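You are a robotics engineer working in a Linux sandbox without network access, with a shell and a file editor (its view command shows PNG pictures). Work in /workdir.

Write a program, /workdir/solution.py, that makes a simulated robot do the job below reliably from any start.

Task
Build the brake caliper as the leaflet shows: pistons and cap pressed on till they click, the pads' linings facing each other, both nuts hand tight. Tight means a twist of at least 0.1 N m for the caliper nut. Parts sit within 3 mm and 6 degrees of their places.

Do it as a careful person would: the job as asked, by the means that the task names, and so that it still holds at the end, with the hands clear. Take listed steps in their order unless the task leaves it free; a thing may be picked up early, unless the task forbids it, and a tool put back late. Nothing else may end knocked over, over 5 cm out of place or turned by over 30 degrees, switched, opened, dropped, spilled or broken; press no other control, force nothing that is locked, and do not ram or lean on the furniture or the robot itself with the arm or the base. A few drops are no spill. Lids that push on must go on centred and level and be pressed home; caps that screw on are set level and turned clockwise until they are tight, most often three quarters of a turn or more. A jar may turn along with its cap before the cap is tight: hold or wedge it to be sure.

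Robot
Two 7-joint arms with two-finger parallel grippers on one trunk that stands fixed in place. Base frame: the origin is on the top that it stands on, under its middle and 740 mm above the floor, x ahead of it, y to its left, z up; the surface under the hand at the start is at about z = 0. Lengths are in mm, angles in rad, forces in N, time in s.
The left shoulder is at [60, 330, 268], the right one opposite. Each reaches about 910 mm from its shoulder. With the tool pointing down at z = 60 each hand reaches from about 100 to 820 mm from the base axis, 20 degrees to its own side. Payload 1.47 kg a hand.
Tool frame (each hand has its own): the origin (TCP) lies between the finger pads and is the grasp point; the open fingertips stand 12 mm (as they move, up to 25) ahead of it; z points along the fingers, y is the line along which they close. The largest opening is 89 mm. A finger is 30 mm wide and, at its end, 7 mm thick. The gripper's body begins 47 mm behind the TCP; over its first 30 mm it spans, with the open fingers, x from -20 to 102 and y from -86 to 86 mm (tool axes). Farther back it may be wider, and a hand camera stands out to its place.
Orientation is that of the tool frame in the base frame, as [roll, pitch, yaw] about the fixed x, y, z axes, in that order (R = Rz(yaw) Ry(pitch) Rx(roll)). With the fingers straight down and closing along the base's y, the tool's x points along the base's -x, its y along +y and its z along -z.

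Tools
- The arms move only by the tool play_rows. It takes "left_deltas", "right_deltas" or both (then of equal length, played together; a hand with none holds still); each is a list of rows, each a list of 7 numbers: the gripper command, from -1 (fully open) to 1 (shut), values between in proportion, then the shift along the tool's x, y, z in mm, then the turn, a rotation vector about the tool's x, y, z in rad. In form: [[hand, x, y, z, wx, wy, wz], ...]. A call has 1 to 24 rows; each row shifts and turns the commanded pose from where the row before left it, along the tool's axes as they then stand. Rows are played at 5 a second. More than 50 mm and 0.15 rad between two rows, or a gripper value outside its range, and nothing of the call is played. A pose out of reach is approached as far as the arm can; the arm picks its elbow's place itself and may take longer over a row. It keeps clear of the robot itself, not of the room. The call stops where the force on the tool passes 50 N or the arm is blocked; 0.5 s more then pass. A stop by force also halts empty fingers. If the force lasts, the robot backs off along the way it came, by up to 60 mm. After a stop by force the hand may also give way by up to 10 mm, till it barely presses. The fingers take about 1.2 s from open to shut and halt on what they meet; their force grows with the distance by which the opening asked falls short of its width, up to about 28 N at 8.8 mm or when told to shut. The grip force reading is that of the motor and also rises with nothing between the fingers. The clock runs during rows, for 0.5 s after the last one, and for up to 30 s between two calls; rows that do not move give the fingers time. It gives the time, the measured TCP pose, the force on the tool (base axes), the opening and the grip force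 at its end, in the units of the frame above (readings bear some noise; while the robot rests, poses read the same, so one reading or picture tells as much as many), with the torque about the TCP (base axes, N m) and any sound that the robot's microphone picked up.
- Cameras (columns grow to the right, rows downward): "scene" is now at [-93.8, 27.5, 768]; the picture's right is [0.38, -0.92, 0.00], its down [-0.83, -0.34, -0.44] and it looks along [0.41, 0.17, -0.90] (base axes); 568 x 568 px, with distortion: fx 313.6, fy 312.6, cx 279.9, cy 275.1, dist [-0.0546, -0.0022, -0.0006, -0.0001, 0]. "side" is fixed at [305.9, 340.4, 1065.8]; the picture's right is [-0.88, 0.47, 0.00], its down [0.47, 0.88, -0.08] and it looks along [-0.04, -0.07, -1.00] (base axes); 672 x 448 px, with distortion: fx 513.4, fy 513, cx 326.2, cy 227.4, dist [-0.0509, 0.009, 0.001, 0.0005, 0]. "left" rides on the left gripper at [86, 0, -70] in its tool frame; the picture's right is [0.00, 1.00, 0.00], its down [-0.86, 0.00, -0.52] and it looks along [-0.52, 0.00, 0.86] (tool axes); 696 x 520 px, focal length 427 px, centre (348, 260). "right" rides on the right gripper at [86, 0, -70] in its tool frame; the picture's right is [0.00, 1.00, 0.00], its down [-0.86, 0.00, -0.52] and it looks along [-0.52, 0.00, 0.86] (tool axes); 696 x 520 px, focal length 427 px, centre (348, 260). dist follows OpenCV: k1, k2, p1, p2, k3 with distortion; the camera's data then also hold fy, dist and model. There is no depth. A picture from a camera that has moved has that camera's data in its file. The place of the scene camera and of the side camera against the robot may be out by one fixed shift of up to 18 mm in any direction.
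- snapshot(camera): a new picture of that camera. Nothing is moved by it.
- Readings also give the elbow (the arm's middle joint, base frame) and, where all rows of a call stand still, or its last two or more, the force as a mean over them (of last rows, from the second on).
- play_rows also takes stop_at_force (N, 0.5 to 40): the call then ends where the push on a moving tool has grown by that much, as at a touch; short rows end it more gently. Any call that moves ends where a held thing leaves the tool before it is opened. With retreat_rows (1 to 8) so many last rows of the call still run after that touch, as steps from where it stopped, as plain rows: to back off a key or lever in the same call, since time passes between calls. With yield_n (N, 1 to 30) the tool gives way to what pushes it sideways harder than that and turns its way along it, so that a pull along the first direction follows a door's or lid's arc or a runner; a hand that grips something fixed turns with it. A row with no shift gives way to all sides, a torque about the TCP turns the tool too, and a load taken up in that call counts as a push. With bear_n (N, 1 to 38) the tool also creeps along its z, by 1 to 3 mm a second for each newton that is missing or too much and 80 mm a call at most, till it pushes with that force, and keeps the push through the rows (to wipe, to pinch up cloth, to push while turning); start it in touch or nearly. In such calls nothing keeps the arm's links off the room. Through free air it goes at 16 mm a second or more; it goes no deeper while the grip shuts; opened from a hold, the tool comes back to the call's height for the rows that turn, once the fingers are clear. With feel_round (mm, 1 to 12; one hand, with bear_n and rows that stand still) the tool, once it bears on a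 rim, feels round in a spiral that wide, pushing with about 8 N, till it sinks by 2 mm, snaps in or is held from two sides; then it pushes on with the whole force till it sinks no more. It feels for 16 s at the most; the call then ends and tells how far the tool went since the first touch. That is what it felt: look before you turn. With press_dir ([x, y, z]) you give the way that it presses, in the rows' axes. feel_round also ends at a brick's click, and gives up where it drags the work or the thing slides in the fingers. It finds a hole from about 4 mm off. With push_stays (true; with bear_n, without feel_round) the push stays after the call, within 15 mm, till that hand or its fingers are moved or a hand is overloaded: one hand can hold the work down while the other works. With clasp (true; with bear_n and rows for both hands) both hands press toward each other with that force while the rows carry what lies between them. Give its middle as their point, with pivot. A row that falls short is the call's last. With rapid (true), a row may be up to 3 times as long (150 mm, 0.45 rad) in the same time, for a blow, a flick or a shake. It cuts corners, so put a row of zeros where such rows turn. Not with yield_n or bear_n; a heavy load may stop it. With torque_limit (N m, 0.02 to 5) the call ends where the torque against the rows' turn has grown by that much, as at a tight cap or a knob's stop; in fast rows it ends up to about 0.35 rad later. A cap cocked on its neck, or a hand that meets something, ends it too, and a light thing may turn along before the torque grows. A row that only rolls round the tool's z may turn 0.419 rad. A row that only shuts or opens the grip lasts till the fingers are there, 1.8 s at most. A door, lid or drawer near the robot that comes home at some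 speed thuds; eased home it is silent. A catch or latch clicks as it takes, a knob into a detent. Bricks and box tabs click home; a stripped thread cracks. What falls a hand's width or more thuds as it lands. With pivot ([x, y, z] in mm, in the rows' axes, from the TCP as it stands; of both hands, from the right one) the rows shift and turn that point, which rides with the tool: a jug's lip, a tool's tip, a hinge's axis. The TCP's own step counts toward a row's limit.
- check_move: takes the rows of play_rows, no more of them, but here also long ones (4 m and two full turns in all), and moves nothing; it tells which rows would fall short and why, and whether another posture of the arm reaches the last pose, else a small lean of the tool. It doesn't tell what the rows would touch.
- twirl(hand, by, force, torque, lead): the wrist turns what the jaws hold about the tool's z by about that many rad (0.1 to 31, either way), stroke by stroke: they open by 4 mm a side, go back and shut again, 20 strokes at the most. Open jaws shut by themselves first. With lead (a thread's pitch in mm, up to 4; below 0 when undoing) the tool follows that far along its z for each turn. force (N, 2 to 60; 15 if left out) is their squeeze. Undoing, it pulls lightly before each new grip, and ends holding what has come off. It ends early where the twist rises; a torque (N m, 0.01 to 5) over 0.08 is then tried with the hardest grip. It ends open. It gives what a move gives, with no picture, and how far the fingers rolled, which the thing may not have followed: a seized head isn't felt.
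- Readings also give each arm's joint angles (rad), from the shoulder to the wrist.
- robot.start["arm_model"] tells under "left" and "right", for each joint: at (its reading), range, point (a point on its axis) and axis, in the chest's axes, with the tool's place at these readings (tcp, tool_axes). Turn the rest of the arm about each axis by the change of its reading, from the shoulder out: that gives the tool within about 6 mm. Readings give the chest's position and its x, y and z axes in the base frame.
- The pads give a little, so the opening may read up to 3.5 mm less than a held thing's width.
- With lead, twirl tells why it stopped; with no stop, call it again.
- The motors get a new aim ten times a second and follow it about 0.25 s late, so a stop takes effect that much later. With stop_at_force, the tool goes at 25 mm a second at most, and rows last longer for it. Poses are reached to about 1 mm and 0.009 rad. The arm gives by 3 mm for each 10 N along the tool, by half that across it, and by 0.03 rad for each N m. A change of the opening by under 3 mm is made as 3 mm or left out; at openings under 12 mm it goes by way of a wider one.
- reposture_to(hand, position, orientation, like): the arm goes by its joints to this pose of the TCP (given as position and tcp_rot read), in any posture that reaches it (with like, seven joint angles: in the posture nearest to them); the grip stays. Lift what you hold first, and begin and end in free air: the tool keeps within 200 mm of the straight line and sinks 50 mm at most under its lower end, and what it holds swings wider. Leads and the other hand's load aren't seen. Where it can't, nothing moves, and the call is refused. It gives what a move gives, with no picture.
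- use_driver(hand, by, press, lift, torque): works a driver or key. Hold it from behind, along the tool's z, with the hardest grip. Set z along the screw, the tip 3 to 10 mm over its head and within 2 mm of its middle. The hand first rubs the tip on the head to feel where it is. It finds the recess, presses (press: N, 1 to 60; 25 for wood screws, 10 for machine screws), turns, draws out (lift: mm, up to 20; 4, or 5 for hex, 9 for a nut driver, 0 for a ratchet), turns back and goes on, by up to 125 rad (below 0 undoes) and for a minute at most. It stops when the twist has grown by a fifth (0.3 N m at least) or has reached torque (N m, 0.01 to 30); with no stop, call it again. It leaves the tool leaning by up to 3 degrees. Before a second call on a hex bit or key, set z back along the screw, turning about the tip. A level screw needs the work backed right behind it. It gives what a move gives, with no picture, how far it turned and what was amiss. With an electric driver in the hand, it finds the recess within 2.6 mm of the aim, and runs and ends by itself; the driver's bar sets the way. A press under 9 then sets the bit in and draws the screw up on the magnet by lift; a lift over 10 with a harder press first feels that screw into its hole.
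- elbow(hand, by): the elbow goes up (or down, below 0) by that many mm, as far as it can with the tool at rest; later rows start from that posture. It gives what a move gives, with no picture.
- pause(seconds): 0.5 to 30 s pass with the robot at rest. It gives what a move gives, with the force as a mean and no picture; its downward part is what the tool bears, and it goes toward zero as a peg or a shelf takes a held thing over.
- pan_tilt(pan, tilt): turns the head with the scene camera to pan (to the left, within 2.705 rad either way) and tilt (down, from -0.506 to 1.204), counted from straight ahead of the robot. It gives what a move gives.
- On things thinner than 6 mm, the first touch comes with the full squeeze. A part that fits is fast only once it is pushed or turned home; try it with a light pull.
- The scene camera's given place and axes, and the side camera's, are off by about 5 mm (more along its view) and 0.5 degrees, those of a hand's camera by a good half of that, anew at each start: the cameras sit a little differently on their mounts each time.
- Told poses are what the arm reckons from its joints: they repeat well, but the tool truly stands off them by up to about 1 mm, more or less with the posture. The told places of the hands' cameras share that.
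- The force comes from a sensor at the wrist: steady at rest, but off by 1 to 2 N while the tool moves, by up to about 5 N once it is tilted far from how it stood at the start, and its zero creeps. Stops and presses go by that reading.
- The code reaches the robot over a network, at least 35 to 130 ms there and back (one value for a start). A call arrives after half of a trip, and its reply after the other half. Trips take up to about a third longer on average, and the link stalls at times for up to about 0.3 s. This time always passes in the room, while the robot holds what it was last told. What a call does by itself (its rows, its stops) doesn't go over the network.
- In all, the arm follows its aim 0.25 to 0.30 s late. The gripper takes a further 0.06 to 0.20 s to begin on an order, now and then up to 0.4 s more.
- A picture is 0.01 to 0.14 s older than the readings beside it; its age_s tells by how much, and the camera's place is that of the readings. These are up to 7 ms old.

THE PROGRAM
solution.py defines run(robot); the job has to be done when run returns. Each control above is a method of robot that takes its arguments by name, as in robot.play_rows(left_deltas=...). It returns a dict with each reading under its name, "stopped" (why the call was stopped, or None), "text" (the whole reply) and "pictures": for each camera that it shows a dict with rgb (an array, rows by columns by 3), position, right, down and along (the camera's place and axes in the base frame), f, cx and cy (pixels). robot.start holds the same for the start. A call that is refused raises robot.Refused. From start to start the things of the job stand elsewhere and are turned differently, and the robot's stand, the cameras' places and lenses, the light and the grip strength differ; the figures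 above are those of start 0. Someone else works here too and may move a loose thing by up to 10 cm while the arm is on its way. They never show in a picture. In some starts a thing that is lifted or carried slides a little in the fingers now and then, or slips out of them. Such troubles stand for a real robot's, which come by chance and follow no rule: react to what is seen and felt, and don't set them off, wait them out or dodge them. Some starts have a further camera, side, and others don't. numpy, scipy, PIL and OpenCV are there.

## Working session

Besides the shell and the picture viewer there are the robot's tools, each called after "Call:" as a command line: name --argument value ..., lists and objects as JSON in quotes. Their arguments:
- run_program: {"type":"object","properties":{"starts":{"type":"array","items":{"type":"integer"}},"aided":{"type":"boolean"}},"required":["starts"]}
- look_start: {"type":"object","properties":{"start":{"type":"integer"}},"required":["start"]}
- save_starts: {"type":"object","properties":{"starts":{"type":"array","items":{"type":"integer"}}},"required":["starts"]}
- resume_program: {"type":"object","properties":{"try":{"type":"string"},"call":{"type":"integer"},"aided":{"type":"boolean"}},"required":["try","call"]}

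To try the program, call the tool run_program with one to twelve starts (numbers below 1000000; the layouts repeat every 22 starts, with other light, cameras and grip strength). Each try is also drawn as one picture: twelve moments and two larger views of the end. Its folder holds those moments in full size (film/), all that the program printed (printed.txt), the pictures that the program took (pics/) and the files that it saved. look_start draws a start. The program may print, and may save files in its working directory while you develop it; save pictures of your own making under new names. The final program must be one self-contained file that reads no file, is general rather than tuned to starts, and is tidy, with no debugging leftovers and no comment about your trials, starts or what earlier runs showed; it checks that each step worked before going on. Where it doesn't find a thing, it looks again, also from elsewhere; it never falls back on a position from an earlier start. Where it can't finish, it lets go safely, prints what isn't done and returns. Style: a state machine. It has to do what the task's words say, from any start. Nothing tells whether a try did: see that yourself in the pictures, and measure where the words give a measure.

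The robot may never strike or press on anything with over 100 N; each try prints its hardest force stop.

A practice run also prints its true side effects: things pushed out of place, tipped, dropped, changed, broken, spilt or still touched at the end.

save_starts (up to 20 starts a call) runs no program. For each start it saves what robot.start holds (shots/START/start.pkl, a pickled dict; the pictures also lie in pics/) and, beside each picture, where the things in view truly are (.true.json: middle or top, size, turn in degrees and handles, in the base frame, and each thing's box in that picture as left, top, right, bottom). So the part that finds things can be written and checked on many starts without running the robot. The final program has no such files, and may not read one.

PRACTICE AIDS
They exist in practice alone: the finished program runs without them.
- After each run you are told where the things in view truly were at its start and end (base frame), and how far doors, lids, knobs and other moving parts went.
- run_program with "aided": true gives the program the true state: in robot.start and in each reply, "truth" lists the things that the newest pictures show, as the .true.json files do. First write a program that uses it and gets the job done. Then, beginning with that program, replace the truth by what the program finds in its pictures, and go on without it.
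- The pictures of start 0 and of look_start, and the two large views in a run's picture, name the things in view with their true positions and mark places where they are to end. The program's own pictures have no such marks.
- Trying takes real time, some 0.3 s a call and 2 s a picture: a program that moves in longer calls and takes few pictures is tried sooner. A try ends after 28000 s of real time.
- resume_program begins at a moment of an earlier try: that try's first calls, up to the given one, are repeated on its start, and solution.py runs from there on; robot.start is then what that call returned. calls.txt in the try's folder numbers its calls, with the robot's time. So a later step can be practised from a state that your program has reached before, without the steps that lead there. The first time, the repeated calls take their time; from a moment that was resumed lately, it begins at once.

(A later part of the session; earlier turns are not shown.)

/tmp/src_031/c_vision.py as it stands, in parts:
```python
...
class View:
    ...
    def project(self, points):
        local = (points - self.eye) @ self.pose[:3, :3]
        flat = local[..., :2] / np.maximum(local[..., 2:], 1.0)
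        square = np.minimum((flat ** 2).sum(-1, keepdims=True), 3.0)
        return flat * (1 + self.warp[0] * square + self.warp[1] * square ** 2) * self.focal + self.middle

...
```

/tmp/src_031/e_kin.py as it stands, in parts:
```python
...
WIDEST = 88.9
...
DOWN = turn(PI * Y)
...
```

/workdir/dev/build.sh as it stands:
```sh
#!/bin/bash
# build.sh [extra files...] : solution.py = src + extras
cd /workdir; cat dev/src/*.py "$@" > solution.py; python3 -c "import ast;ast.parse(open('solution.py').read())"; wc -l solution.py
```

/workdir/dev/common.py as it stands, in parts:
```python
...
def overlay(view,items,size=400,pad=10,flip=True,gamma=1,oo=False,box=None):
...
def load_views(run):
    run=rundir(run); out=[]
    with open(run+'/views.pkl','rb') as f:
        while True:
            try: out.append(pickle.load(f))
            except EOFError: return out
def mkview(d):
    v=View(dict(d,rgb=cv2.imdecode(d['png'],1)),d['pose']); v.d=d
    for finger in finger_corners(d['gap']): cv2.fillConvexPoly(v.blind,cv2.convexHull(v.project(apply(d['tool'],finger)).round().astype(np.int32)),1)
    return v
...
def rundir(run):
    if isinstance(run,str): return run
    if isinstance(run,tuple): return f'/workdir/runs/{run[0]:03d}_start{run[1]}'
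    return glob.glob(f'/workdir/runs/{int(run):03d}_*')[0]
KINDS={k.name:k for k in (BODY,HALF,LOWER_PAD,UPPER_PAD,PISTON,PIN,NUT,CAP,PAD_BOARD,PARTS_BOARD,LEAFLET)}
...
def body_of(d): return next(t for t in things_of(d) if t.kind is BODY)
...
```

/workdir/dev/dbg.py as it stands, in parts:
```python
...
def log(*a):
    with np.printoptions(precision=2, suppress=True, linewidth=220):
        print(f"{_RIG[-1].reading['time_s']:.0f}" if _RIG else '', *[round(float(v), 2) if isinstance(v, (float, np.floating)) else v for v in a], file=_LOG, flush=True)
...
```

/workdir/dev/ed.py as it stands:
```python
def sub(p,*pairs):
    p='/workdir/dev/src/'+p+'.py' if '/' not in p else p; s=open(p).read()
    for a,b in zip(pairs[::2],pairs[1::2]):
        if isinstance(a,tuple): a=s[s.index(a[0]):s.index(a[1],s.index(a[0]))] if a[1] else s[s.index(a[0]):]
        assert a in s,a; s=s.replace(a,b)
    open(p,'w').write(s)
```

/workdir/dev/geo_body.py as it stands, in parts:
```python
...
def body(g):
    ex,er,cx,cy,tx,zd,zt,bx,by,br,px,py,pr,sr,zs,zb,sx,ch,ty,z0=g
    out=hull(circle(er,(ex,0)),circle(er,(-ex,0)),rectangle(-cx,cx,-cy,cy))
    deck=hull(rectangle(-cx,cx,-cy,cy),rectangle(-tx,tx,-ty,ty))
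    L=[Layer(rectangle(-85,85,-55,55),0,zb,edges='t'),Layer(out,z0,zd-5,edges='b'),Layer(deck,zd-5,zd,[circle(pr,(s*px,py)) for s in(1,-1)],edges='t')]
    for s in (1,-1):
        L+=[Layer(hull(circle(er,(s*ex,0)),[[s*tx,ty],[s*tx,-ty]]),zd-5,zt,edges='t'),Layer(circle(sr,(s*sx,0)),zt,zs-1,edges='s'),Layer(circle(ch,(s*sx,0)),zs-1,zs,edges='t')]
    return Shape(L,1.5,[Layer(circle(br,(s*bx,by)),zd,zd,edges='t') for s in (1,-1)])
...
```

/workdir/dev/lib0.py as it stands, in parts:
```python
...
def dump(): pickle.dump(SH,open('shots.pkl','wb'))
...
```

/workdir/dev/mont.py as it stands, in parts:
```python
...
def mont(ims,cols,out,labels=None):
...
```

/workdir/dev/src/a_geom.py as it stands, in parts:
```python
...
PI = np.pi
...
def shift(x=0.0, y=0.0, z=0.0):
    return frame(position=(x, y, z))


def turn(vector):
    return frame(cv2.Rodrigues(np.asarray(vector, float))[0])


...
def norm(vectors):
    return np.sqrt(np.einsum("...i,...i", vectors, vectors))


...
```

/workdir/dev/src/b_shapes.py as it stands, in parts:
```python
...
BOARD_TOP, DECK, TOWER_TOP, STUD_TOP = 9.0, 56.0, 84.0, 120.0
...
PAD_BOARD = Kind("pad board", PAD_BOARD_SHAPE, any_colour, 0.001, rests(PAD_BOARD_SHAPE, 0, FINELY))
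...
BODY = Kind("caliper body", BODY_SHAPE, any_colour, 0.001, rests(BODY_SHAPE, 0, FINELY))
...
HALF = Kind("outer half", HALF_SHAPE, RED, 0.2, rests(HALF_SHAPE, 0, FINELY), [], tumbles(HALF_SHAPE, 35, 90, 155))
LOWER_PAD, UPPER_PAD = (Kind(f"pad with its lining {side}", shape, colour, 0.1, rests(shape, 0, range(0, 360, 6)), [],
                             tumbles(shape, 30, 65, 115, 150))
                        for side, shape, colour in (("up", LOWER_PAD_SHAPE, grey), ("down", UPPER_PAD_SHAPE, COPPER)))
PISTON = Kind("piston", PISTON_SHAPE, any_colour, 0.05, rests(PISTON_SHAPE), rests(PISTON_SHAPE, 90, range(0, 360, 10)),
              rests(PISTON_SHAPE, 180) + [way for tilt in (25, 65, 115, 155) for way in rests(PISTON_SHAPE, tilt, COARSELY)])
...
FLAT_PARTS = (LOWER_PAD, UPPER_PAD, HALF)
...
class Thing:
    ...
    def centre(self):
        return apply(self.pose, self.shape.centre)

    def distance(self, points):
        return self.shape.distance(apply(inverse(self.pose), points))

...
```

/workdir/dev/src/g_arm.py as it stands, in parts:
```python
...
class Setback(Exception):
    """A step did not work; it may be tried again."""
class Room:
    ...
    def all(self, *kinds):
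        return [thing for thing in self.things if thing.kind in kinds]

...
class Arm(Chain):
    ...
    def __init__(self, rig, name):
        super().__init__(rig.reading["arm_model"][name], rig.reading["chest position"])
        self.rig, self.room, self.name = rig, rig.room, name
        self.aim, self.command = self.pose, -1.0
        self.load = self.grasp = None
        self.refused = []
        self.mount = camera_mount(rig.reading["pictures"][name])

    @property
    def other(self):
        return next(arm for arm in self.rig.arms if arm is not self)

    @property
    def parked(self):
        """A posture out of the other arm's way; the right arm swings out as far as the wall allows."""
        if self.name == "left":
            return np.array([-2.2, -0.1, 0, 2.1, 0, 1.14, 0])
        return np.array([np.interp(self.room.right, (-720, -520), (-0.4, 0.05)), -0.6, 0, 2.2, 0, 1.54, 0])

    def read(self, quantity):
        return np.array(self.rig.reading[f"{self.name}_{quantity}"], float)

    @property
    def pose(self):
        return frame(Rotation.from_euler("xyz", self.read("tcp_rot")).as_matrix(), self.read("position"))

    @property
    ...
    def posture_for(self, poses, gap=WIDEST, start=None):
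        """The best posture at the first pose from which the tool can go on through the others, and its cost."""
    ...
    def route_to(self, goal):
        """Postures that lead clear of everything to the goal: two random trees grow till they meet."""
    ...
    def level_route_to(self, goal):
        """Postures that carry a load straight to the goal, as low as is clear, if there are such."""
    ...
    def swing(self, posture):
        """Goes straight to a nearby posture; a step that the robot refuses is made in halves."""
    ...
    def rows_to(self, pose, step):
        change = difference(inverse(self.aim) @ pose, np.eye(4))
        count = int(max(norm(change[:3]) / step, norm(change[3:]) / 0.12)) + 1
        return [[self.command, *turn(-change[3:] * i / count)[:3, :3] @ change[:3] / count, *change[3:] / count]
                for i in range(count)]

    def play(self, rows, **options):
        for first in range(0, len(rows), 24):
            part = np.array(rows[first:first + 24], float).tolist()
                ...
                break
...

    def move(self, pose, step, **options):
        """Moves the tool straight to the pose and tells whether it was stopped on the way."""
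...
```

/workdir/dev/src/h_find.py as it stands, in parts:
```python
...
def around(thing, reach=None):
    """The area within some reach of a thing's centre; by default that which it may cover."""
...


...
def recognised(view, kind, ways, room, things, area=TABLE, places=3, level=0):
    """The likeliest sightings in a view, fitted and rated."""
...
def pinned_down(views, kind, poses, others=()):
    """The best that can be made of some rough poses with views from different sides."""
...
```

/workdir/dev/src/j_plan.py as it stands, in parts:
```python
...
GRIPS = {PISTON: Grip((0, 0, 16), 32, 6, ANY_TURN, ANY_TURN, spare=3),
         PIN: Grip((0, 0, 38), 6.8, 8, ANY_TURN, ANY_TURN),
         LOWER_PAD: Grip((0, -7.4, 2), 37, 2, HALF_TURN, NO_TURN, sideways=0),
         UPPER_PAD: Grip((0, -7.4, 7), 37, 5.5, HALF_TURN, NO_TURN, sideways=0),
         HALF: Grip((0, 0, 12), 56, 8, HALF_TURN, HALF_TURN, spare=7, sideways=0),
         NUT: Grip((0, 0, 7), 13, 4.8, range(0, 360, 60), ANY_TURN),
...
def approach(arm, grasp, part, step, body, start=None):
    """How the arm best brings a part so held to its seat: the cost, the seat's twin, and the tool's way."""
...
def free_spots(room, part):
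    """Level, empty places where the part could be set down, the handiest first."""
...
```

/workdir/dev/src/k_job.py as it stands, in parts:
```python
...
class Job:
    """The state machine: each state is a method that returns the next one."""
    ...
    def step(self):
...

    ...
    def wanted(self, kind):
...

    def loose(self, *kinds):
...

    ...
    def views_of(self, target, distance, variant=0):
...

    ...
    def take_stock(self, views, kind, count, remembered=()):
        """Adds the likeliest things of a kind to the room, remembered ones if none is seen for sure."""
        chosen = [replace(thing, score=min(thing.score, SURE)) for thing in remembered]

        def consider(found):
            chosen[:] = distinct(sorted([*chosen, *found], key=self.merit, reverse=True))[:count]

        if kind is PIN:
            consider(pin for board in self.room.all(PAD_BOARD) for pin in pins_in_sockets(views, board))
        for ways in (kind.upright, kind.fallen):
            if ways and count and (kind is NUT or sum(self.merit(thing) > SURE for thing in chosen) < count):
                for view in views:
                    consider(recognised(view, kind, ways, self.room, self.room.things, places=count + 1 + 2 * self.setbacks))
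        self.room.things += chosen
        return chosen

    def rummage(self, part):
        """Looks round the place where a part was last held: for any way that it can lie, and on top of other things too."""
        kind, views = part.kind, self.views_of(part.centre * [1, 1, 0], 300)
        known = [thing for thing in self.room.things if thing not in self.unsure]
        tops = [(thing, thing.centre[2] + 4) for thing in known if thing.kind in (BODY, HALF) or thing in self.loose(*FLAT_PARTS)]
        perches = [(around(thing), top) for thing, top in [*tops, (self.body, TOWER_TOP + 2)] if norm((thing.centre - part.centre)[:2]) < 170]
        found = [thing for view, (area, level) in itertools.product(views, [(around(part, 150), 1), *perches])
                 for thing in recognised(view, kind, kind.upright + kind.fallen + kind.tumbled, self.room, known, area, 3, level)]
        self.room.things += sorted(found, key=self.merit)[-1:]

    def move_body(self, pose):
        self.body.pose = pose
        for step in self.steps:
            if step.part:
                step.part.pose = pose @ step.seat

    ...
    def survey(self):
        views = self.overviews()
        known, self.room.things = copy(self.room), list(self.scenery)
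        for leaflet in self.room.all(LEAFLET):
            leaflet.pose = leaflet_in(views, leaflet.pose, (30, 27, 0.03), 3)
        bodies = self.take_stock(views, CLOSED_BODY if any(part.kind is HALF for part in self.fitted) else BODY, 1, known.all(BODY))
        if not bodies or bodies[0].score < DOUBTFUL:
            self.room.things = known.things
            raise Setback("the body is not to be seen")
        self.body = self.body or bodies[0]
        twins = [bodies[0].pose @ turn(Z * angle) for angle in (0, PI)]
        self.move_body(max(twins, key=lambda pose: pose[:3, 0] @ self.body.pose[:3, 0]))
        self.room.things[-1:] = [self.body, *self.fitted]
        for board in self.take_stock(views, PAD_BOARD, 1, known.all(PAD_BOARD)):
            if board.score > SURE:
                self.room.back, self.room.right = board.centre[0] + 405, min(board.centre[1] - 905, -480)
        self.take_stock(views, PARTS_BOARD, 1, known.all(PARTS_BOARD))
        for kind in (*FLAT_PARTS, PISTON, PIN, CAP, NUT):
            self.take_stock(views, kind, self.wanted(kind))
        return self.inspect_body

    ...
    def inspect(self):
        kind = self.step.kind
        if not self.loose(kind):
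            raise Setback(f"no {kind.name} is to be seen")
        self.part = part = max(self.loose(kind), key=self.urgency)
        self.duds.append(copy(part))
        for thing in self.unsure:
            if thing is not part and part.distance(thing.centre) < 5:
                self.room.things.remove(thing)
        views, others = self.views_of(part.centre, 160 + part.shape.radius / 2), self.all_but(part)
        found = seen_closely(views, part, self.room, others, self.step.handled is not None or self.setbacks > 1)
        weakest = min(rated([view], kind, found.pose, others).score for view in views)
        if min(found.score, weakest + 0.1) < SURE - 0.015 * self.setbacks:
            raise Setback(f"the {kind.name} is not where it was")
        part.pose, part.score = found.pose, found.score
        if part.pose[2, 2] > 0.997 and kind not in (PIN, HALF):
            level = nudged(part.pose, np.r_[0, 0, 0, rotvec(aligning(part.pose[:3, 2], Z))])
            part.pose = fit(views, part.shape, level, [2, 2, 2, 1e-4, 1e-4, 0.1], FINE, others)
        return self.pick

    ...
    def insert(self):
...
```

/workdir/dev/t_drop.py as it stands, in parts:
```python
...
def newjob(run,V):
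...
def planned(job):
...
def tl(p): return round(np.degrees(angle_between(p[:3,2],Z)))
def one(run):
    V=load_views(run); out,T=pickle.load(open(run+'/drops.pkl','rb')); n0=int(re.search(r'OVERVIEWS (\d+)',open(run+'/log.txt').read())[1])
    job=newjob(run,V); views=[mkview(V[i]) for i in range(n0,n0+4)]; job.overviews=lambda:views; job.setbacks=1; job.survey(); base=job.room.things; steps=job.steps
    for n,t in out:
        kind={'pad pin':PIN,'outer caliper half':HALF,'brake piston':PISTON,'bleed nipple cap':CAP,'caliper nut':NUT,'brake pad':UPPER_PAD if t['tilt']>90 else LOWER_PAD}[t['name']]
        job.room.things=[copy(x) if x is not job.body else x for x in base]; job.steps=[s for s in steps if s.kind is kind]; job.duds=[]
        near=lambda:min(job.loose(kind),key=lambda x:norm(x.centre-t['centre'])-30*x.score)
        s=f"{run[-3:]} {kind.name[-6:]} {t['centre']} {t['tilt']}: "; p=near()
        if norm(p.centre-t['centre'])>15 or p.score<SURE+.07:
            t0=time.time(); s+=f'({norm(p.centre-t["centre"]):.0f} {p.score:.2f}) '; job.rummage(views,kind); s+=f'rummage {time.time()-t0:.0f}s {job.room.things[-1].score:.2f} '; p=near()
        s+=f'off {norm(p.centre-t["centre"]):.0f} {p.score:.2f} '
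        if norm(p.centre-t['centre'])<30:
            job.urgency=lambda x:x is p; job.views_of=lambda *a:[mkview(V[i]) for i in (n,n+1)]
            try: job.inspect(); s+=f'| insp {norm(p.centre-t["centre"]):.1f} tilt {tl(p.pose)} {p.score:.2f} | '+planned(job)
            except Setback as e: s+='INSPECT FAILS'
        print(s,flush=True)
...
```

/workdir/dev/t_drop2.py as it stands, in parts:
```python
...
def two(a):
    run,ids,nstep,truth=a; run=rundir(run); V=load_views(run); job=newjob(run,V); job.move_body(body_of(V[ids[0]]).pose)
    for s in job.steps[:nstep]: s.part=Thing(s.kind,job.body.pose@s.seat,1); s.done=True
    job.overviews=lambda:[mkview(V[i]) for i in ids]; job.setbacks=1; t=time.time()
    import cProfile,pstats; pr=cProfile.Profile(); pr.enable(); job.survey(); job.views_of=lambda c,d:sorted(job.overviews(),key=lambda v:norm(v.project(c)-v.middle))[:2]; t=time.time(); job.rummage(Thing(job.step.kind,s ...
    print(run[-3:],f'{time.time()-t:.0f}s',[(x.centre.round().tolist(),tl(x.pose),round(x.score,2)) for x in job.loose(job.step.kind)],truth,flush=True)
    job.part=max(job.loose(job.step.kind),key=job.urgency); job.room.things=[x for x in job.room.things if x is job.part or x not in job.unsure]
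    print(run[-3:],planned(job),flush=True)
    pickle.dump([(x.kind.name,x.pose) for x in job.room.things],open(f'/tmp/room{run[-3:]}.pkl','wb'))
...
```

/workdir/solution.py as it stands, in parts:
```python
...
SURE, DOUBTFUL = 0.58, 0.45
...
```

```bash
cd /workdir/dev; cat mock.py; echo ------; cat mock_world.py | head -150; cat setup_mock.py; cat ed.py; cat lg.sh tr.sh
```

```text
"""Kinematic mock with perfect perception: checks logic and planning. usage: mock.py layouts..."""
import sys,os,json,glob,pickle,time,traceback
os.environ['OMP_NUM_THREADS']=os.environ['OPENBLAS_NUM_THREADS']='1'
from multiprocessing import Pool
def one(n,fault=None):
    d=f'/tmp/mock{n}'; os.makedirs(d,exist_ok=True); os.chdir(d)
    G={'__name__':'__main__'}; exec(''.join(open(f).read() for f in sorted(glob.glob('/workdir/dev/src/*.py'))),G)
    exec(compile(open('/workdir/dev/mock_world.py').read(),'mock_world','exec'),G)
    exec(open('/workdir/dev/dbg.py').read().replace('Arm.look = _arm_look',''),G)
    out=[]; G['print']=lambda *a,**k: print(*a,**k) if 'file' in k else out.append(' '.join(map(str,a)))
    t=time.time()
    try: G['simulate'](n)
    except Exception: out.append(traceback.format_exc()[-700:])
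    L=[l.split() for l in open('log.txt')]; s=''
    for l in L:
        if 'pick' in l and '==' in l: s+=' '+('L' if 'left' in l else 'R')+str(round(float(l[l.index('lean')+1])))+'f'*(float(l[l.index('q6')+1])<0)+'~'*any('LAYOVER' in w for w in l)
        if 'insert' in l and '==' in l: s+='F'*(float(l[-1])<0)
    return f"{n} {time.time()-t:.0f}s calls {len(open('trace.txt').readlines())}{s} | "+' | '.join(f'{k} x{len(list(g))}' for k,g in __import__('itertools').groupby(out))
if __name__=='__main__':
    with Pool(2,maxtasksperchild=1) as p:
        for r in p.imap_unordered(one,[int(a) for a in sys.argv[1:]]): print(r,flush=True)
------
import json,glob,pickle,os
WORLD=[]; JOB=[]
def load_world(n):
    T={}
    for f in glob.glob(f'/workdir/shots/{n}/pics/*.true.json'):
        for t in json.load(open(f))['things']: T[(t['name'],tuple(t['centre']))]=t
    for f in glob.glob(f'/workdir/runs/*_start{n+110}/truth.pkl'):
        for t in pickle.load(open(f,'rb'))[0]:
            if not any(k[0]==t['name'] and norm(np.subtract(k[1],t['centre']))<8 for k in T): T[(t['name'],tuple(t['centre']))]=t
    K={'caliper body':BODY,'brake pad board':PAD_BOARD,'caliper parts board':PARTS_BOARD,'outer caliper half':HALF,'brake piston':PISTON,'bleed nipple cap':CAP,'caliper nut':NUT,'brake caliper leaflet':LEAFLET}
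    for t in T.values():
        k=K.get(t['name']); yaw,tilt=np.radians([t.get('yaw',0),t.get('tilt',0)])
        if t['name']=='brake pad': k=UPPER_PAD if tilt>1 else LOWER_PAD; yaw+=tilt; tilt=0
        if 'shirt' in t['name']: WORLD.append(Thing(Kind('cloth',Shape([Layer(circle(105),0,30),Layer(circle(80),0,110)],20),None,0,[]),shift(t['centre'][0]+25,t['centre'][1])))
        if not k: continue
        R=turn(Z*yaw)@turn(Y*tilt) if k is not LEAFLET else turn(Z*(yaw%PI))@turn(Y*PI/2)@turn(Z*PI/2)
        P=shift(*t['centre'])@R@shift(*-k.shape.centre); P=shift(*t['centre'][:2],max(0,t['foot_top_z'][0]))@resting(k.shape,P) if k is not HALF else P
        WORLD.append(Thing(k,P,.9))
    if not any(t.kind is PAD_BOARD for t in WORLD): WORLD.append(Thing(PAD_BOARD,[t for t in WORLD if t.kind is LOWER_PAD][0].pose@shift(55,-45,-18),.9))
    b=[t for t in WORLD if t.kind is PARTS_BOARD][0]
    for t in WORLD:
        if t.kind is NUT and .6<t.pose[2,2]<.9:
            l=apply(inverse(b.pose),t.centre)[:2]; i=np.argmax(abs(l)-[95,90]); c=t.centre
            t.pose=shift(*c)@turn(Z*heading(b.pose[:3,i]*np.sign(l[i])))@turn(Y*np.arccos(t.pose[2,2]))@turn(Z*n)@shift(z=-6)
    b=[t for t in WORLD if t.kind is PAD_BOARD][0]
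    WORLD.extend(Thing(PIN,b.pose@shift(*s,9),.9) for s in SOCKETS)
def recognised(view,kind,ways,room,things,area=TABLE,places=3,level=0):
    return [Thing(kind,t.pose.copy(),.9) for t in WORLD if t.kind.name==kind.name and t is not BOT.held and (t.centre[:2]>area[0]).all() and (t.centre[:2]<area[1]).all() and not any(o.kind is kind and norm(o.centre-t.centre)<10 for o in things)]
def leaflet_in(*a): return next(t for t in WORLD if t.kind is LEAFLET).pose
def right_way_up(v,t,o): return t
def cloth_in(v): return [t for t in WORLD if t.kind.name=='cloth']
def fit(views,shape,pose,*a,**k): return pose
def search(view,shape,poses,*a,**k): return [(1,p) for p in poses]
def likeness(*a,**k): return .9,1.
def grasp_seen(v,s,g,o): return g
def camera_mount(p): return NOMINAL_MOUNT
def rated(views,kind,pose,others=()):
    t=Thing(kind,pose); t.score=.9 if any(w.kind is kind and norm(w.centre-t.centre)<3 and (kind is not BODY or w.pose[:3,0]@pose[:3,0]>0) for w in WORLD) else .1; return t
def pinned_down(views,kind,poses,others=()): return max([rated(views,kind,p) for _,p in list(poses)[::-1]],key=lambda t:t.score)
class Bot:
    class Refused(Exception): pass
    def __init__(s,n):
        s.start=pickle.load(open(f'/workdir/shots/{n}/start.pkl','rb')); s.r={k:v for k,v in s.start.items() if k not in('pictures','arm_model')}; s.held=None
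        for p in s.start['pictures'].values(): p['rgb']=p['rgb'][:16,:16].copy()
        s.ch={h:Chain(s.start['arm_model'][h],s.start['chest position']) for h in('left','right')}; s.calls=0; s.fault=os.environ.get('FAULT','')
    def T(s,h): return s.ch[h].tool(np.array(s.r[h+'_joint angles']))
    def set(s,h,q):
        s.r[h+'_joint angles']=list(np.round(q,5).tolist()); T=s.T(h); s.r[h+'_position']=T[:3,3].round(2).tolist(); s.r[h+'_tcp_rot']=Rotation.from_matrix(T[:3,:3]).as_euler('xyz').tolist()
        if s.held and s.hand==h: s.held.pose=T@s.grasp
    def reply(s,stopped=None,**k): s.r['time_s']+=1; s.calls+=1; assert s.calls<4000; return dict(s.r,stopped=stopped,text="",**k)
    def snapshot(s,camera): return s.start
    def pan_tilt(s,**k): return s.reply()
    pause=pan_tilt
    def reposture_to(s,hand,position,orientation,like):
        s.set(hand,like)
        if s.fault:
            r=fault(s,hand)
            if r: return s.reply(r)
        return s.reply()
    def twirl(s,hand,**k):
        T=s.T(hand); nut=min((t for t in WORLD if t.kind is NUT),key=lambda t:norm(t.centre-T[:3,3])); dz=min(2.4,nut.pose[2,3]-106)
        nut.pose=shift(z=-dz)@nut.pose; s.set(hand,s.ch[hand].follow(s.r[hand+'_joint angles'],shift(z=-dz)@T)[0][0]); s.r[hand+'_finger_gap']=21
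        return s.reply(TWIRL_STOP if dz<2.4 else None,**{'fingers rolled':dz*5})
    def play_rows(s,left_deltas=None,right_deltas=None,stop_at_force=None,bear_n=None,**k):
        h,rows=('left',left_deltas) if left_deltas else ('right',right_deltas); assert 1<=len(rows)<=24; job=JOB[0]
        for row in rows:
            assert norm(np.array(row[1:4]))<=50 and norm(np.array(row[4:]))<=.15 and abs(row[0])<=1
            T=s.T(h); gap=(1-row[0])/2*WIDEST; tip=apply(T,20*Z)
            near=min((t for t in WORLD if t.kind in GRIPS),key=lambda t:norm(apply(t.pose,GRIPS[t.kind].point)-tip)); g=GRIPS[near.kind]; close=norm(apply(near.pose,g.point)-tip)<19
            if not s.held and close and gap<g.width<s.r[h+'_finger_gap']: s.held,s.hand,s.grasp=near,h,inverse(T)@near.pose
            if s.held and s.hand==h:
                if gap>GRIPS[s.held.kind].width:
                    p=s.held; s.held=None
                    if p.kind is PISTON and p.pose[2,3]>38: p.pose=shift(z=39.5-p.pose[2,3])@p.pose
                    low=apply(p.pose,p.shape.corners)[:,2].min(); floor=9*(low>5)
                    if low<10: p.pose=shift(z=floor-low-.3*(p.pose[2,2]<.5))@p.pose
                    if .6<p.pose[2,2]<.999 and p.kind is NUT: p.pose=shift(*p.centre[:2],floor)
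                else: gap=GRIPS[s.held.kind].width
            s.r[h+'_finger_gap']=gap; s.r[h+'_grip_force']=20*bool(s.held)
            if bear_n:
                if bear_n>25 and near.pose[2,3]>job.step.seat[2,3]+.1: near.pose=shift(z=job.step.seat[2,3]-near.pose[2,3])@near.pose; return s.reply(heard='snap')
                continue
            N=T@shift(*row[1:4])@turn(row[4:]); q,miss=s.ch[h].follow(s.r[h+'_joint angles'],N)
            if miss[0]>2 or s.ch[h].headroom(q).min()<0: print('FELL SHORT',s.r['time_s'])
            s.set(h,q[0])
            if stop_at_force and job.step:
                st=job.step
                if s.held and s.held.kind is not PISTON and -3<s.held.pose[2,3]-st.seat[2,3]-st.let_go<0 and norm((s.held.centre-job.body.centre)[:2])<70: return s.reply('the force on the tool changed by as much as was asked')
                if gap<1 and close and N[2,3]-finger_length(0)<apply(near.pose,near.shape.corners)[:,2].max(): return s.reply('the force on the tool changed by as much as was asked')
        return s.reply()
TWIRL_STOP='the twist at the wrist rose to the torque asked for'
SEEN=set()
def fault(s,hand):
    if s.held and s.hand==hand and (s.held.kind not in SEEN or s.fault=='always'): SEEN.add(s.held.kind); return 'blocked'

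def simulate(n):
    global BOT
    load_world(n); BOT=Bot(n); JOB.append(Job(BOT)); JOB[0].run()
import sys; sys.path.insert(0,'/workdir/dev')
import common
exec(open('/workdir/dev/mock_world.py').read(),common.__dict__)
from common import *
def setup(n):
    WORLD.clear(); load_world(n); job=Job(Bot(n)); job.room.things=[t for t in WORLD if t.kind not in (HALF,)]; job.body=job.room.all(BODY)[0]
    b=job.room.all(PAD_BOARD)[0]; job.room.back,job.room.right=b.centre[0]+405,min(b.centre[1]-905,-480)
    for a in job.rig.arms: job.rig.reading[a.name+'_joint angles']=a.parked
    return job
def why(arm,pose,gap):
    q=arm.postures_for(pose)
    if len(q)==0: return 'no ik'
    p=arm.parts(q,arm.other.parked,gap,-100); i=p.min(1).argmax(); return f"{p[i].min():.0f}@{p[i].argmin()}"+'f'*int(q[i,5]<0)
def sub(p,*pairs):
    p='/workdir/dev/src/'+p+'.py' if '/' not in p else p; s=open(p).read()
    for a,b in zip(pairs[::2],pairs[1::2]):
        if isinstance(a,tuple): a=s[s.index(a[0]):s.index(a[1],s.index(a[0]))] if a[1] else s[s.index(a[0]):]
        assert a in s,a; s=s.replace(a,b)
    open(p,'w').write(s)
#!/bin/bash
# lg.sh RUN START from to : log between robot times
awk -v a=$3 -v b=$4 '{for(i=1;i<=NF;i++) if($i ~ /^[0-9]+$/){t=$i;break}; if(t>=a && t<=b) print}' /workdir/runs/$1_start$2/${5:-log}.txt | tr -s ' ' | sed 's/\[ /[/g' | cut -c1-${W:-170}
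#!/bin/bash
awk -v a=$3 -v b=$4 '$1>=a && $1<=b' /workdir/runs/$1_start$2/trace.txt | tr -s ' ' | sed "s/, /,/g; s/play_rows/P/; s/reposture_to/R/; s/'stop_at_force'/saf/; s/ {} / /" | cut -c1-${W:-170}
```

```bash
cd /workdir/dev; ./build.sh /workdir/dev/dbg.py; time timeout 560 python3 mock.py 1 5 18 7
```

```text
2076 solution.py
1 104s calls 495 L0F L10 L20 L20 L0F L10 R12 R0 R0 R0 | The caliper is built. x1
5 145s calls 550 L0 L10F L20 L30 L0F R10 R17 R0 L20 L0 | The caliper is built. x1
7 132s calls 468 L20 R0 R10 R10 R0 R0 R0 L20 L20 L0 | The caliper is built. x1
18 231s calls 532 L20 R0 R10 R10 R0 R0 L9 L30 L30~ L10~ L0 R20 | The caliper is built. x1
real	5m39.330s
user	10m8.702s
sys	0m1.014s
```

```bash
cd /workdir/dev; python3 - <<'E'
from ed import sub
sub('/workdir/dev/t_drop.py',"job.rummage(views,kind);","job.views_of=lambda c,d:sorted(views,key=lambda v:norm(v.project(c)-v.middle))[:2]; job.rummage(Thing(kind,shift(*t['centre'])@shift(-40,-50)));",
"job.urgency=lambda x:x is p;","job.step.handled=p; job.urgency=lambda x:x is p;")
E
timeout 3000 python3 t_drop.py 032 > /tmp/td.txt 2>&1; cat /tmp/td.txt
```

```text
Still running in the background as job /tmp/bash_jobs.1000/744a18b147f0 (pid 12353).
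```

```bash
cat /tmp/td.txt
```

```text
352 pin [205.0, 348.0, 13.0] 90: off 2 0.69 | insp 1.3 tilt 89 0.65 | left w6.8 lean10 layover34 9s
353 ing up [361.0, 519.0, 5.0] 0: off 1 0.89 | insp 0.9 tilt 0 0.87 | left w37 lean0 direct 0s
353 pin [134.0, 325.0, 3.0] 90: off 1 0.74 | insp 1.1 tilt 90 0.67 | NOWAY 4s
352 ing up [269.0, 454.0, 22.0] 14: off 1 0.86 | insp 0.6 tilt 14 0.76 | right w37 lean24 direct 0s
353 g down [260.0, 346.0, 17.0] 168: off 4 0.69 | insp 1.3 tilt 11 0.85 | right w37 lean11 direct 0s
352 g down [269.0, 309.0, 15.0] 168: off 11 0.77 | insp 1.2 tilt 13 0.88 | right w37 lean13 direct 0s
353 r half [333.0, 83.0, 23.0] 11: off 1 0.72 | insp 0.4 tilt 10 0.72 | right w56 lean10 direct 0s
352 r half [200.0, 81.0, 27.0] 0: off 1 0.77 | insp 0.5 tilt 0 0.70 | right w56 lean0 direct 0s
353 piston [181.0, 525.0, 22.0] 8: off 4 0.88 | insp 1.0 tilt 7 0.93 | left w32 lean3 direct 16s
353 nut [216.0, 59.0, 15.0] 0: off 0 0.83 | insp 0.8 tilt 0 0.76 | right w13 lean0 direct 3s
352 nut [156.0, -93.0, 17.0] 96: off 2 0.81 | insp 0.9 tilt 97 0.80 | left w13 lean0 layover32 35s
352 cap [238.0, 60.0, 16.0] 79: off 4 0.85 | insp 4.6 tilt 0 0.64 | right w12.2 lean0 direct 7s
353 nut [213.0, 114.0, 6.0] 180: off 3 0.79 | insp 0.8 tilt 178 0.75 | right w13 lean44 layover125 41s
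353 cap [201.0, 15.0, 16.0] 0: off 1 0.96 | insp 1.0 tilt 0 0.88 | right w12.2 lean0 direct 6s
355 ing up [275.0, 290.0, 23.0] 0: off 1 0.81 | insp 1.6 tilt 0 0.78 | right w37 lean0 direct 0s
355 g down [268.0, 174.0, 23.0] 180: off 1 0.95 | insp 1.1 tilt 0 0.90 | right w37 lean0 direct 0s
355 r half [265.0, -349.0, 25.0] 7: off 1 0.67 | insp 0.5 tilt 8 0.71 | right w56 lean17 direct 1s
356 pin [176.0, 70.0, 13.0] 90: (26 1.07) rummage 19s 0.64 off 9 0.64 INSPECT FAILS
356 ing up [265.0, 183.0, 23.0] 0: off 1 0.86 | insp 0.6 tilt 0 0.87 | right w37 lean0 direct 0s
355 piston [184.0, 298.0, 23.0] 0: off 3 0.89 | insp 1.2 tilt 0 0.84 | right w32 lean20 direct 16s
355 nut [170.0, -98.0, 6.0] 0: off 3 0.72 | insp 1.5 tilt 0 0.68 | right w13 lean0 direct 3s
356 r half [247.0, -398.0, 30.0] 8: off 4 0.65 | insp 0.6 tilt 8 0.74 | right w56 lean8 direct 0s
355 cap [138.0, -237.0, 16.0] 180: off 1 0.94 | insp 1.5 tilt 180 0.97 | right w12.2 lean10 layover110 14s
356 piston [265.0, 78.0, 38.0] 0: (113 0.96) rummage 24s 0.95 off 1 0.95 | insp 0.4 tilt 0 0.91 | right w32 lean0 direct 3s
355 pin [188.0, 112.0, 10.0] 108: (82 1.14) rummage 25s 0.59 off 6 0.59 | insp 0.9 tilt 72 0.65 | right w6.8 lean20 direct 1s
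356 nut [278.0, -197.0, 8.0] 102: (4 0.63) rummage 15s 0.63 off 4 0.63 | insp 1.2 tilt 100 0.79 | right w13 lean0 layover35 31s
356 cap [204.0, -170.0, 7.0] 0: off 1 0.96 | insp 1.9 tilt 0 0.97 | left w12.2 lean0 direct 5s
```

```bash
cd /workdir/dev; cat > /tmp/t20.py <<'E'
import sys; sys.path.insert(0,'/workdir/dev')
from t_drop import *
run=rundir((31,348)); V=load_views(run)
job=Job(type('R',(FakeRobot,),{'Refused':KeyError})(348%22))
for a in job.rig.arms: job.rig.reading[a.name+'_joint angles']=a.parked
T=[Thing(KINDS[n],p,.9) for n,p in pickle.load(open('/tmp/room348.pkl','rb')) if n in KINDS]
job.room.things=T; job.body=job.room.all(BODY)[0]
for t in T: print(t.kind.name,t.centre.round(),tl(t.pose))
b=job.room.all(PAD_BOARD)[0]; job.room.back,job.room.right=b.centre[0]+405,min(b.centre[1]-905,-480)
for s in job.steps[:5]: s.done=True
p=job.room.all(UPPER_PAD)[0]; job.step.handled=p; job.setbacks=1
job.views_of=lambda *a:[mkview(V[i]) for i in (53,54)]
job.inspect(); print(p.centre,tl(p.pose),p.score); print(planned(job))
pickle.dump([(x.kind.name,x.pose) for x in job.room.things],open('/tmp/room348b.pkl','wb'))
mont([overlay(mkview(V[i]),[(p.shape,p.pose)],500,90) for i in (53,54)],2,'/workdir/v/a.png')
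E
python3 /tmp/t20.py
```

```text
leaflet [485. 115. 131.] 90
caliper body [222.  12.  60.] 0
piston [203.  15.  49.] 0
piston [239.  22.  49.] 0
pin [200. -12.  60.] 0
pin [252.  -3.  61.] 0
pad with its lining up [223.  10.  64.] 0
pad board [224. 235.  11.] 0
parts board [ 219. -210.    9.] 0
pad with its lining down [262.  87.   4.] 12
outer half [ 276. -261.   32.] 5
cap [ 134. -205.   16.] 0
nut [ 118. -175.    8.] 97
nut [ 168. -304.   15.] 9
pad with its lining down [233.  60.  47.] 65
[262.19  86.72   4.45] 12 0.9
NOWAY 5s
```

View /workdir/v/a.png

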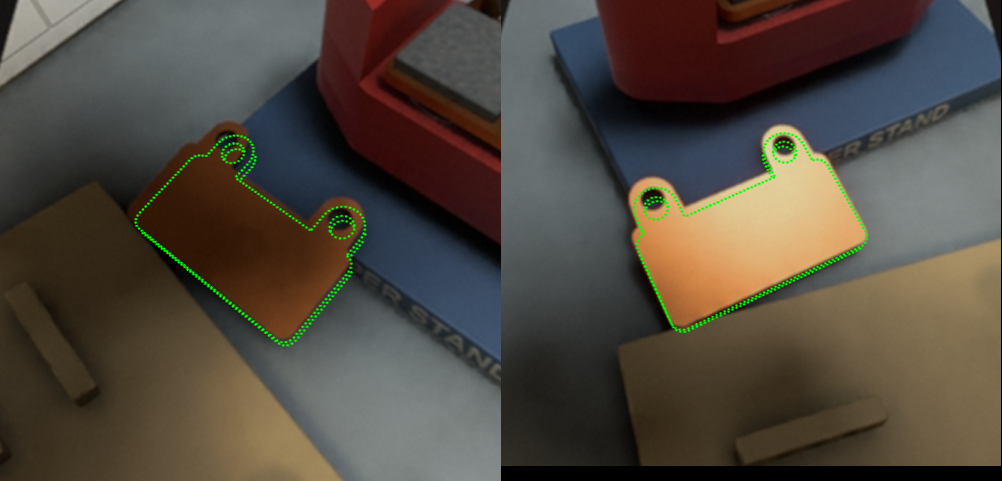

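```bash
cd /workdir/dev; sed -i 's/^job.inspect().*/job.inspect(); q=job.part; print(q.centre,tl(q.pose),q.score); job.room.things.remove(q); job.inspect(); print(p.centre,tl(p.pose),p.score); print(planned(job))/; s/\[(p.shape,p.pose)\]/[(p.shape,p.pose),(q.shape,q.pose)]/; /^for t in T: print/d' /tmp/t20.py; python3 /tmp/t20.py
```

```text
[263.03  87.78  10.65] 16 0.7717943463882722
[263.04  87.77  10.63] 16 0.7730572060631778
right w76 lean26 layover0 4s
```

View /workdir/v/a.png

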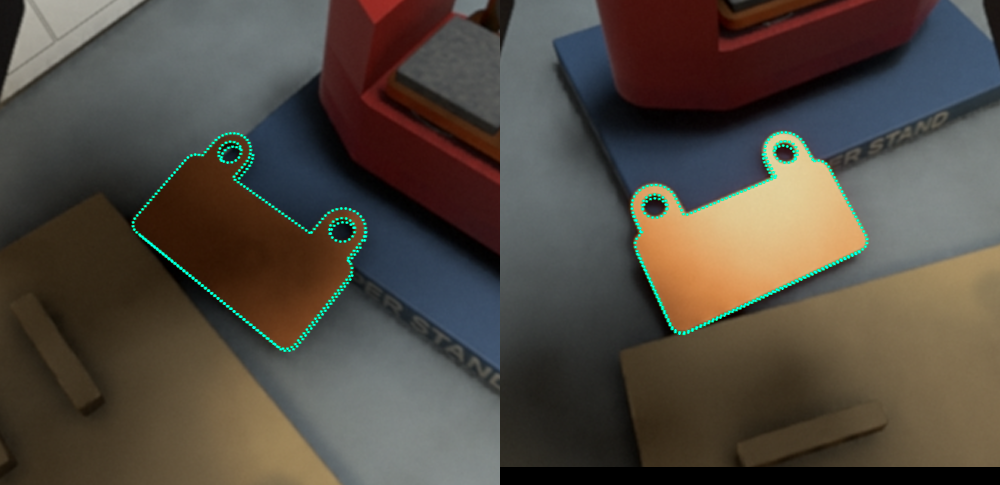

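```bash
cd /workdir/dev; python3 - <<'E'
from ed import sub
sub('k_job',
'''    @property
    def unsure(self):
        return [thing for thing in self.loose(*GRIPS) if thing.score <= SURE]
''','''    @property
    def known(self):
        """The things in the room without the loose parts that are in doubt."""
        return [thing for thing in self.room.things if thing.score > SURE or thing not in self.loose(*GRIPS)]

    def drop_doubles(self, part):
        """Forgets the sightings that only show the part over again."""
        for thing in self.loose(*GRIPS):
            if thing is not part and (thing.kind is part.kind or thing not in self.known) and part.distance(thing.centre) < 3:
                self.room.things.remove(thing)
''',
"recognised(view, kind, ways, self.room, self.room.things, places","recognised(view, kind, ways, self.room, self.known, places",
('''        kind, views = part.kind, self.views_of(part.centre * [1, 1, 0], 300)''','    def move_body'),
'''        kind, known, views = part.kind, self.known, self.views_of(part.centre * [1, 1, 0], 300)
        tops = [(thing, thing.centre[2] + 4) for thing in known if thing.kind in (BODY, HALF) or thing in self.loose(*FLAT_PARTS)]
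        perches = [(around(thing), top) for thing, top in [*tops, (self.body, TOWER_TOP + 2)] if norm((thing.centre - part.centre)[:2]) < 170]
        found = [pinned_down(views, kind, [(view, thing.pose)], known)
                 for view, (area, level) in itertools.product(views, [(around(part, 150), 1), *perches])
                 for thing in recognised(view, kind, kind.upright + kind.fallen + kind.tumbled, self.room, known, area, 3, level)[:4]]
        self.room.things += sorted(found, key=self.merit)[-1:]

''',
'''        for thing in self.unsure:
            if thing is not part and part.distance(thing.centre) < 5:
                self.room.things.remove(thing)
''','''        self.drop_doubles(part)
''',
'''        part.pose, part.score = found.pose, found.score
''','''        part.pose, part.score = found.pose, found.score
        self.drop_doubles(part)
''',
'''        known, self.room.things = copy(self.room), list(self.scenery)''','''        before, self.room.things = copy(self.room), list(self.scenery)''',
'known.all(','before.all(','known.things','before.things')
sub('/workdir/dev/t_drop2.py','x not in job.unsure','x in job.known')
E
time python3 t_drop2.py; cat /tmp/t15.py
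```

```text
304 22s [([362.0, -103.0, 31.0], 3, 0.42), ([364.0, -108.0, 16.0], 176, 0.46)] (364, -108, 17)
304 right w56 lean9 handover 10s
309 49s [([274.0, 390.0, 22.0], 8, 0.44), ([274.0, 391.0, 24.0], 180, 0.93)] (430, 528, 35)
309 NOWAY 11s
348 125s [([262.0, 87.0, 4.0], 12, 0.87), ([225.0, 7.0, 76.0], 174, 0.55)] (263, 88, 11)
348 NOWAY 3s
import sys,re; sys.path.insert(0,'/workdir/dev')
import os; os.environ['OMP_NUM_THREADS']='1'
from common import *
from multiprocessing import Pool
def one(run):
    V=load_views(run); L=open(run+'/log.txt').read().split('\n'); out=[]; txt=''
    job=Job.__new__(Job); job.room=Room(); job.steps=leaflet_steps(); job.scenery=[t for t in things_of(V[4]) if t.kind is LEAFLET]; job.duds=[]; job.body=None; job.setbacks=0
    ids=[int(x) for x in re.findall(r'v(\d+) ',L[0])]; job.overviews=lambda:[mkview(V[i]) for i in ids]
    job.survey(); old=things_of(V[ids[-1]+1])
    for t in job.room.things:
        o=min((o for o in old if o.kind is t.kind),key=lambda o:norm(o.centre-t.centre),default=None)
        if o is None or norm(o.centre-t.centre)>8: txt+=f" NEW {t.kind.name[-6:]}{t.centre.round().astype(int).tolist()}{t.score:.2f}"
        else: out.append(('survey',t.kind.name,t.score,o.score,0))
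    for o in old:
        if not any(t.kind is o.kind and norm(o.centre-t.centre)<8 for t in job.room.things): txt+=f" LOST {o.kind.name[-6:]}{o.centre.round().astype(int).tolist()}{o.score:.2f}"
    for k,l in enumerate(L):
        m=re.match(r'v(\d+) v(\d+) \d+ +pinned',l)
        if not m or '== inspect' not in L[k+1]: continue
        ds=[V[int(i)] for i in m.groups()]; c=np.array(re.findall(r'-?\d+\.\d*',L[k+1][L[k+1].index('['):L[k+1].index(']')]),float)
        job.room.things=things_of(ds[0]); name=re.search(r'inspect (.*) cpu',L[k+1]).group(1)
        part=min((t for t in job.room.things if t.kind.name.endswith(name)),key=lambda t:norm(t.centre-c))
        job.room.things=[t for t in job.room.things if t is part or t.kind is not part.kind]
        job.steps=[s for s in leaflet_steps() if s.kind is part.kind]; job.views_of=lambda *a:[mkview(d) for d in ds]
        try: job.inspect(); out.append(('inspect',part.kind.name,part.score,float(L[k+1].split()[-1]),(part.centre-c)[2]))
        except Setback as e: txt+=f" FAIL {name} {ds[0]['t']} {L[k+1].split()[-1]}"
        else:
            if norm(part.centre-c)>2.5: txt+=f" MOVED {name} {ds[0]['t']} {c.round(1)}->{part.centre.round(1)}"
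    if txt: print(run[-12:],txt,flush=True)
    return out
if __name__=='__main__':
    R=sum(Pool(2).map(one,sorted(glob.glob('/workdir/runs/029_*')+glob.glob('/workdir/runs/030_*')),1),[])
    for w in ('survey','inspect'):
      for kind in KINDS:
        A=np.array([r[2:] for r in R if r[:2]==(w,kind)])
        if len(A): print(w,kind[-10:],len(A),'new',np.percentile(A[:,0],[0,5,50]),'old',np.percentile(A[:,1],[0,5,50]),A[:,2].mean().round(2))
real	7m43.860s
user	12m3.751s
sys	0m2.364s
```

```bash
cd /workdir/dev; cat > /tmp/t21.py <<'E'
import sys; sys.path.insert(0,'/workdir/dev')
from t_drop import *
run=rundir((31,309)); V=load_views(run); job=newjob(run,V); ids=range(44,48); job.move_body(body_of(V[44]).pose)
for s in job.steps[:4]: s.part=Thing(s.kind,job.body.pose@s.seat,1); s.done=True
job.overviews=lambda:[mkview(V[i]) for i in ids]; job.setbacks=1; job.survey()
for t in job.room.things: print(t.kind.name,t.centre.round(),tl(t.pose),round(t.score,2))
mont([overlay(mkview(V[46]),[(p.shape,p.pose) for p in job.room.all(LOWER_PAD,UPPER_PAD)],900,box=(0,0,696,520))],1,'/workdir/v/a.png')
E
python3 /tmp/t21.py
```

```text
leaflet [510. 339. 131.] 90 0.0
cloth [498. -63.  55.] 0 0.0
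caliper body [212. 223.  60.] 0 0.91
piston [194. 229.  49.] 0 1
piston [231. 230.  49.] 0 1
pin [187. 202.  61.] 0 1
pin [239. 204.  61.] 0 1
pad board [228. 447.  11.] 0 0.94
parts board [223.  -4.   9.] 0 0.73
pad with its lining up [274. 390.  22.] 8 0.44
pad with its lining down [274. 391.  23.] 1 0.96
outer half [324.  60.  22.] 12 0.7
cap [204.  10.  15.] 1 0.94
nut [164.   4.  15.] 1 0.85
nut [225. -63.  15.] 4 0.81
```

View /workdir/v/a.png

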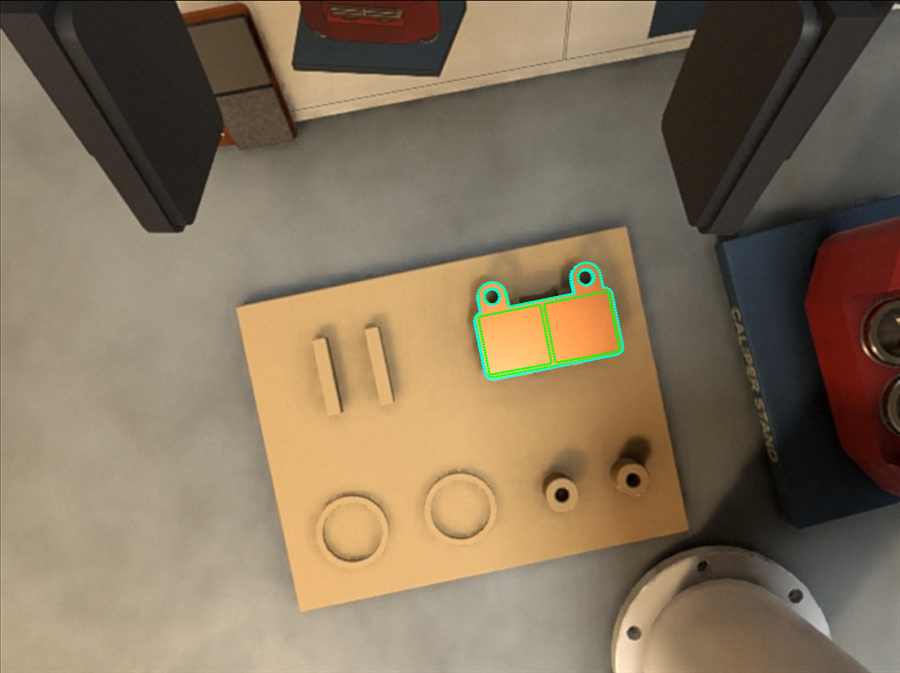

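```bash
cd /workdir/dev; python3 - <<'E'
from ed import sub
sub('k_job',
'''        self.room.things += sorted(found, key=self.merit)[-1:]
''','''        found = [thing for thing in found if all(other.distance(thing.centre) > 1 for other in known)]
        self.room.things += sorted(found, key=self.merit)[-1:]
''',
'''            self.take_stock(views, kind, self.wanted(kind))
''','''            for part in self.take_stock(views, kind, self.wanted(kind)):
                if part.score > SURE:
                    self.drop_doubles(part)
''')
E
cat > exp_stress.py <<'E'


# ---- practice: forced drops within the whole job
_rng = []
_insert = Job.insert
_DROPPED = set()
def _forced(job):
    arm, step, part = job.plan.arm, job.step, job.part
    if not _rng:
        _rng.append(np.random.default_rng(int(abs(job.rig.robot.start['pictures']['left']['f']) * 1000)))
        _rng.append([LOWER_PAD, UPPER_PAD, HALF][_rng[0].integers(3)])
    rng = _rng[0]
    if part.kind not in (PISTON, *FLAT_PARTS) or part.kind in _DROPPED:
        return _insert(job)
    _DROPPED.add(part.kind)
    if part.kind is _rng[1]:
        # let it fall the wrong way up
        for spot in free_spots(job.room, part):
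            opts = []
            for b, pitch in itertools.product(np.arange(12) * PI / 6, (-2.1, 2.1)):
                tool = shift(*spot) @ shift(z=115) @ turn(Z * b) @ DOWN @ turn(Y * -1.45) @ turn(Z * pitch * 0)
                opts.append((arm.posture_for([tool], arm.gap)[1], tool))
            c, tool = min(opts, key=cost_of)
            if c < np.inf: break
    _, seat, way = approach(arm, job.plan.grasp, part, step, job.body)
    goal, _ = arm.posture_for(way, arm.gap)
    route = arm.level_route_to(goal) or arm.route_to(goal)
    k = rng.integers(len(route))
    for q in route[:k]: arm.swing(q)
    arm.move(arm.pose @ turn(Y * rng.uniform(-.3, .3)) @ turn(X * rng.uniform(-.15, .15)), 10)
    to = arm.aim.copy(); d = arm.tool(route[k])[:3, 3] - to[:3, 3]; to[:3, 3] += d * min(1, 75 / norm(d))
    rows = arm.rows_to(to, 20)
    arm.load = None; arm.command = 1 - 2 * (GRIPS[part.kind].width + 10) / WIDEST
    for r in rows: r[0] = arm.command
    log('DROP', part.kind.name, k, len(route), arm.pose[:3, 3])
    arm.play(rows); arm.aim = arm.pose; part.pose = arm.pose @ arm.grasp
    raise Setback(f"FORCED drop of {part.kind.name}")
Job.insert = _forced
E
grep -n "left the tool" /workdir/runs/03[01]*/trace.txt | cut -c1-220
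```

```text
/workdir/runs/030_start232/trace.txt:105:222.4 reposture_to right {} [265.3, 38.6, 166.0] F [0.1, 0.2, 0.5] M [-0.03, 0.01, -0.02] gap 0.0 18.7 stopped (right hand): the held thing left the tool  
/workdir/runs/030_start309/trace.txt:655:1033.1 play_rows left {} [191.1, 463.9, 94.9] F [-1.4, -1.5, -0.4] M [0.2, -0.18, -0.06] gap 0.0 16.4 stopped in row 6 (left hand): the held thing left the tool  
/workdir/runs/030_start309/trace.txt:700:1163.9 play_rows left {} [188.8, 464.3, 94.3] F [-0.7, -1.2, 0.0] M [0.18, -0.1, -0.06] gap 0.0 9.1 stopped in row 5 (left hand): the held thing left the tool  
/workdir/runs/030_start312/trace.txt:65:149.6 play_rows right {} [175.5, 146.6, 94.3] F [0.0, 0.3, 0.2] M [-0.04, 0.0, -0.01] gap 0.0 1.7 stopped in row 6 (right hand): the held thing left the tool  
/workdir/runs/031_start304/trace.txt:325:647.5 reposture_to left {} [300.9, -192.2, 148.6] F [0.4, 0.5, -1.0] M [-0.05, 0.09, 0.02] gap 26.4 1.6 stopped (left hand): the held thing left the tool  
/workdir/runs/031_start309/trace.txt:382:709.4 reposture_to left {} [401.8, 490.0, 225.7] F [1.6, -1.8, -1.0] M [0.25, 0.05, 0.25] gap 6.8 1.5 stopped (left hand): the held thing left the tool  {'heard': 'thud'}
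/workdir/runs/031_start335/trace.txt:225:404.8 reposture_to left {} [204.4, 462.7, 97.1] F [0.9, 0.5, -0.8] M [-0.08, 0.18, 0.04] gap 0.0 22.9 stopped (left hand): the held thing left the tool  
/workdir/runs/031_start348/trace.txt:276:581.7 reposture_to right {} [223.1, 22.5, 156.0] F [-0.2, -0.6, 0.4] M [0.1, -0.02, 0.0] gap 0.0 14.9 stopped (right hand): the held thing left the tool  {'heard': 'thud'}
```

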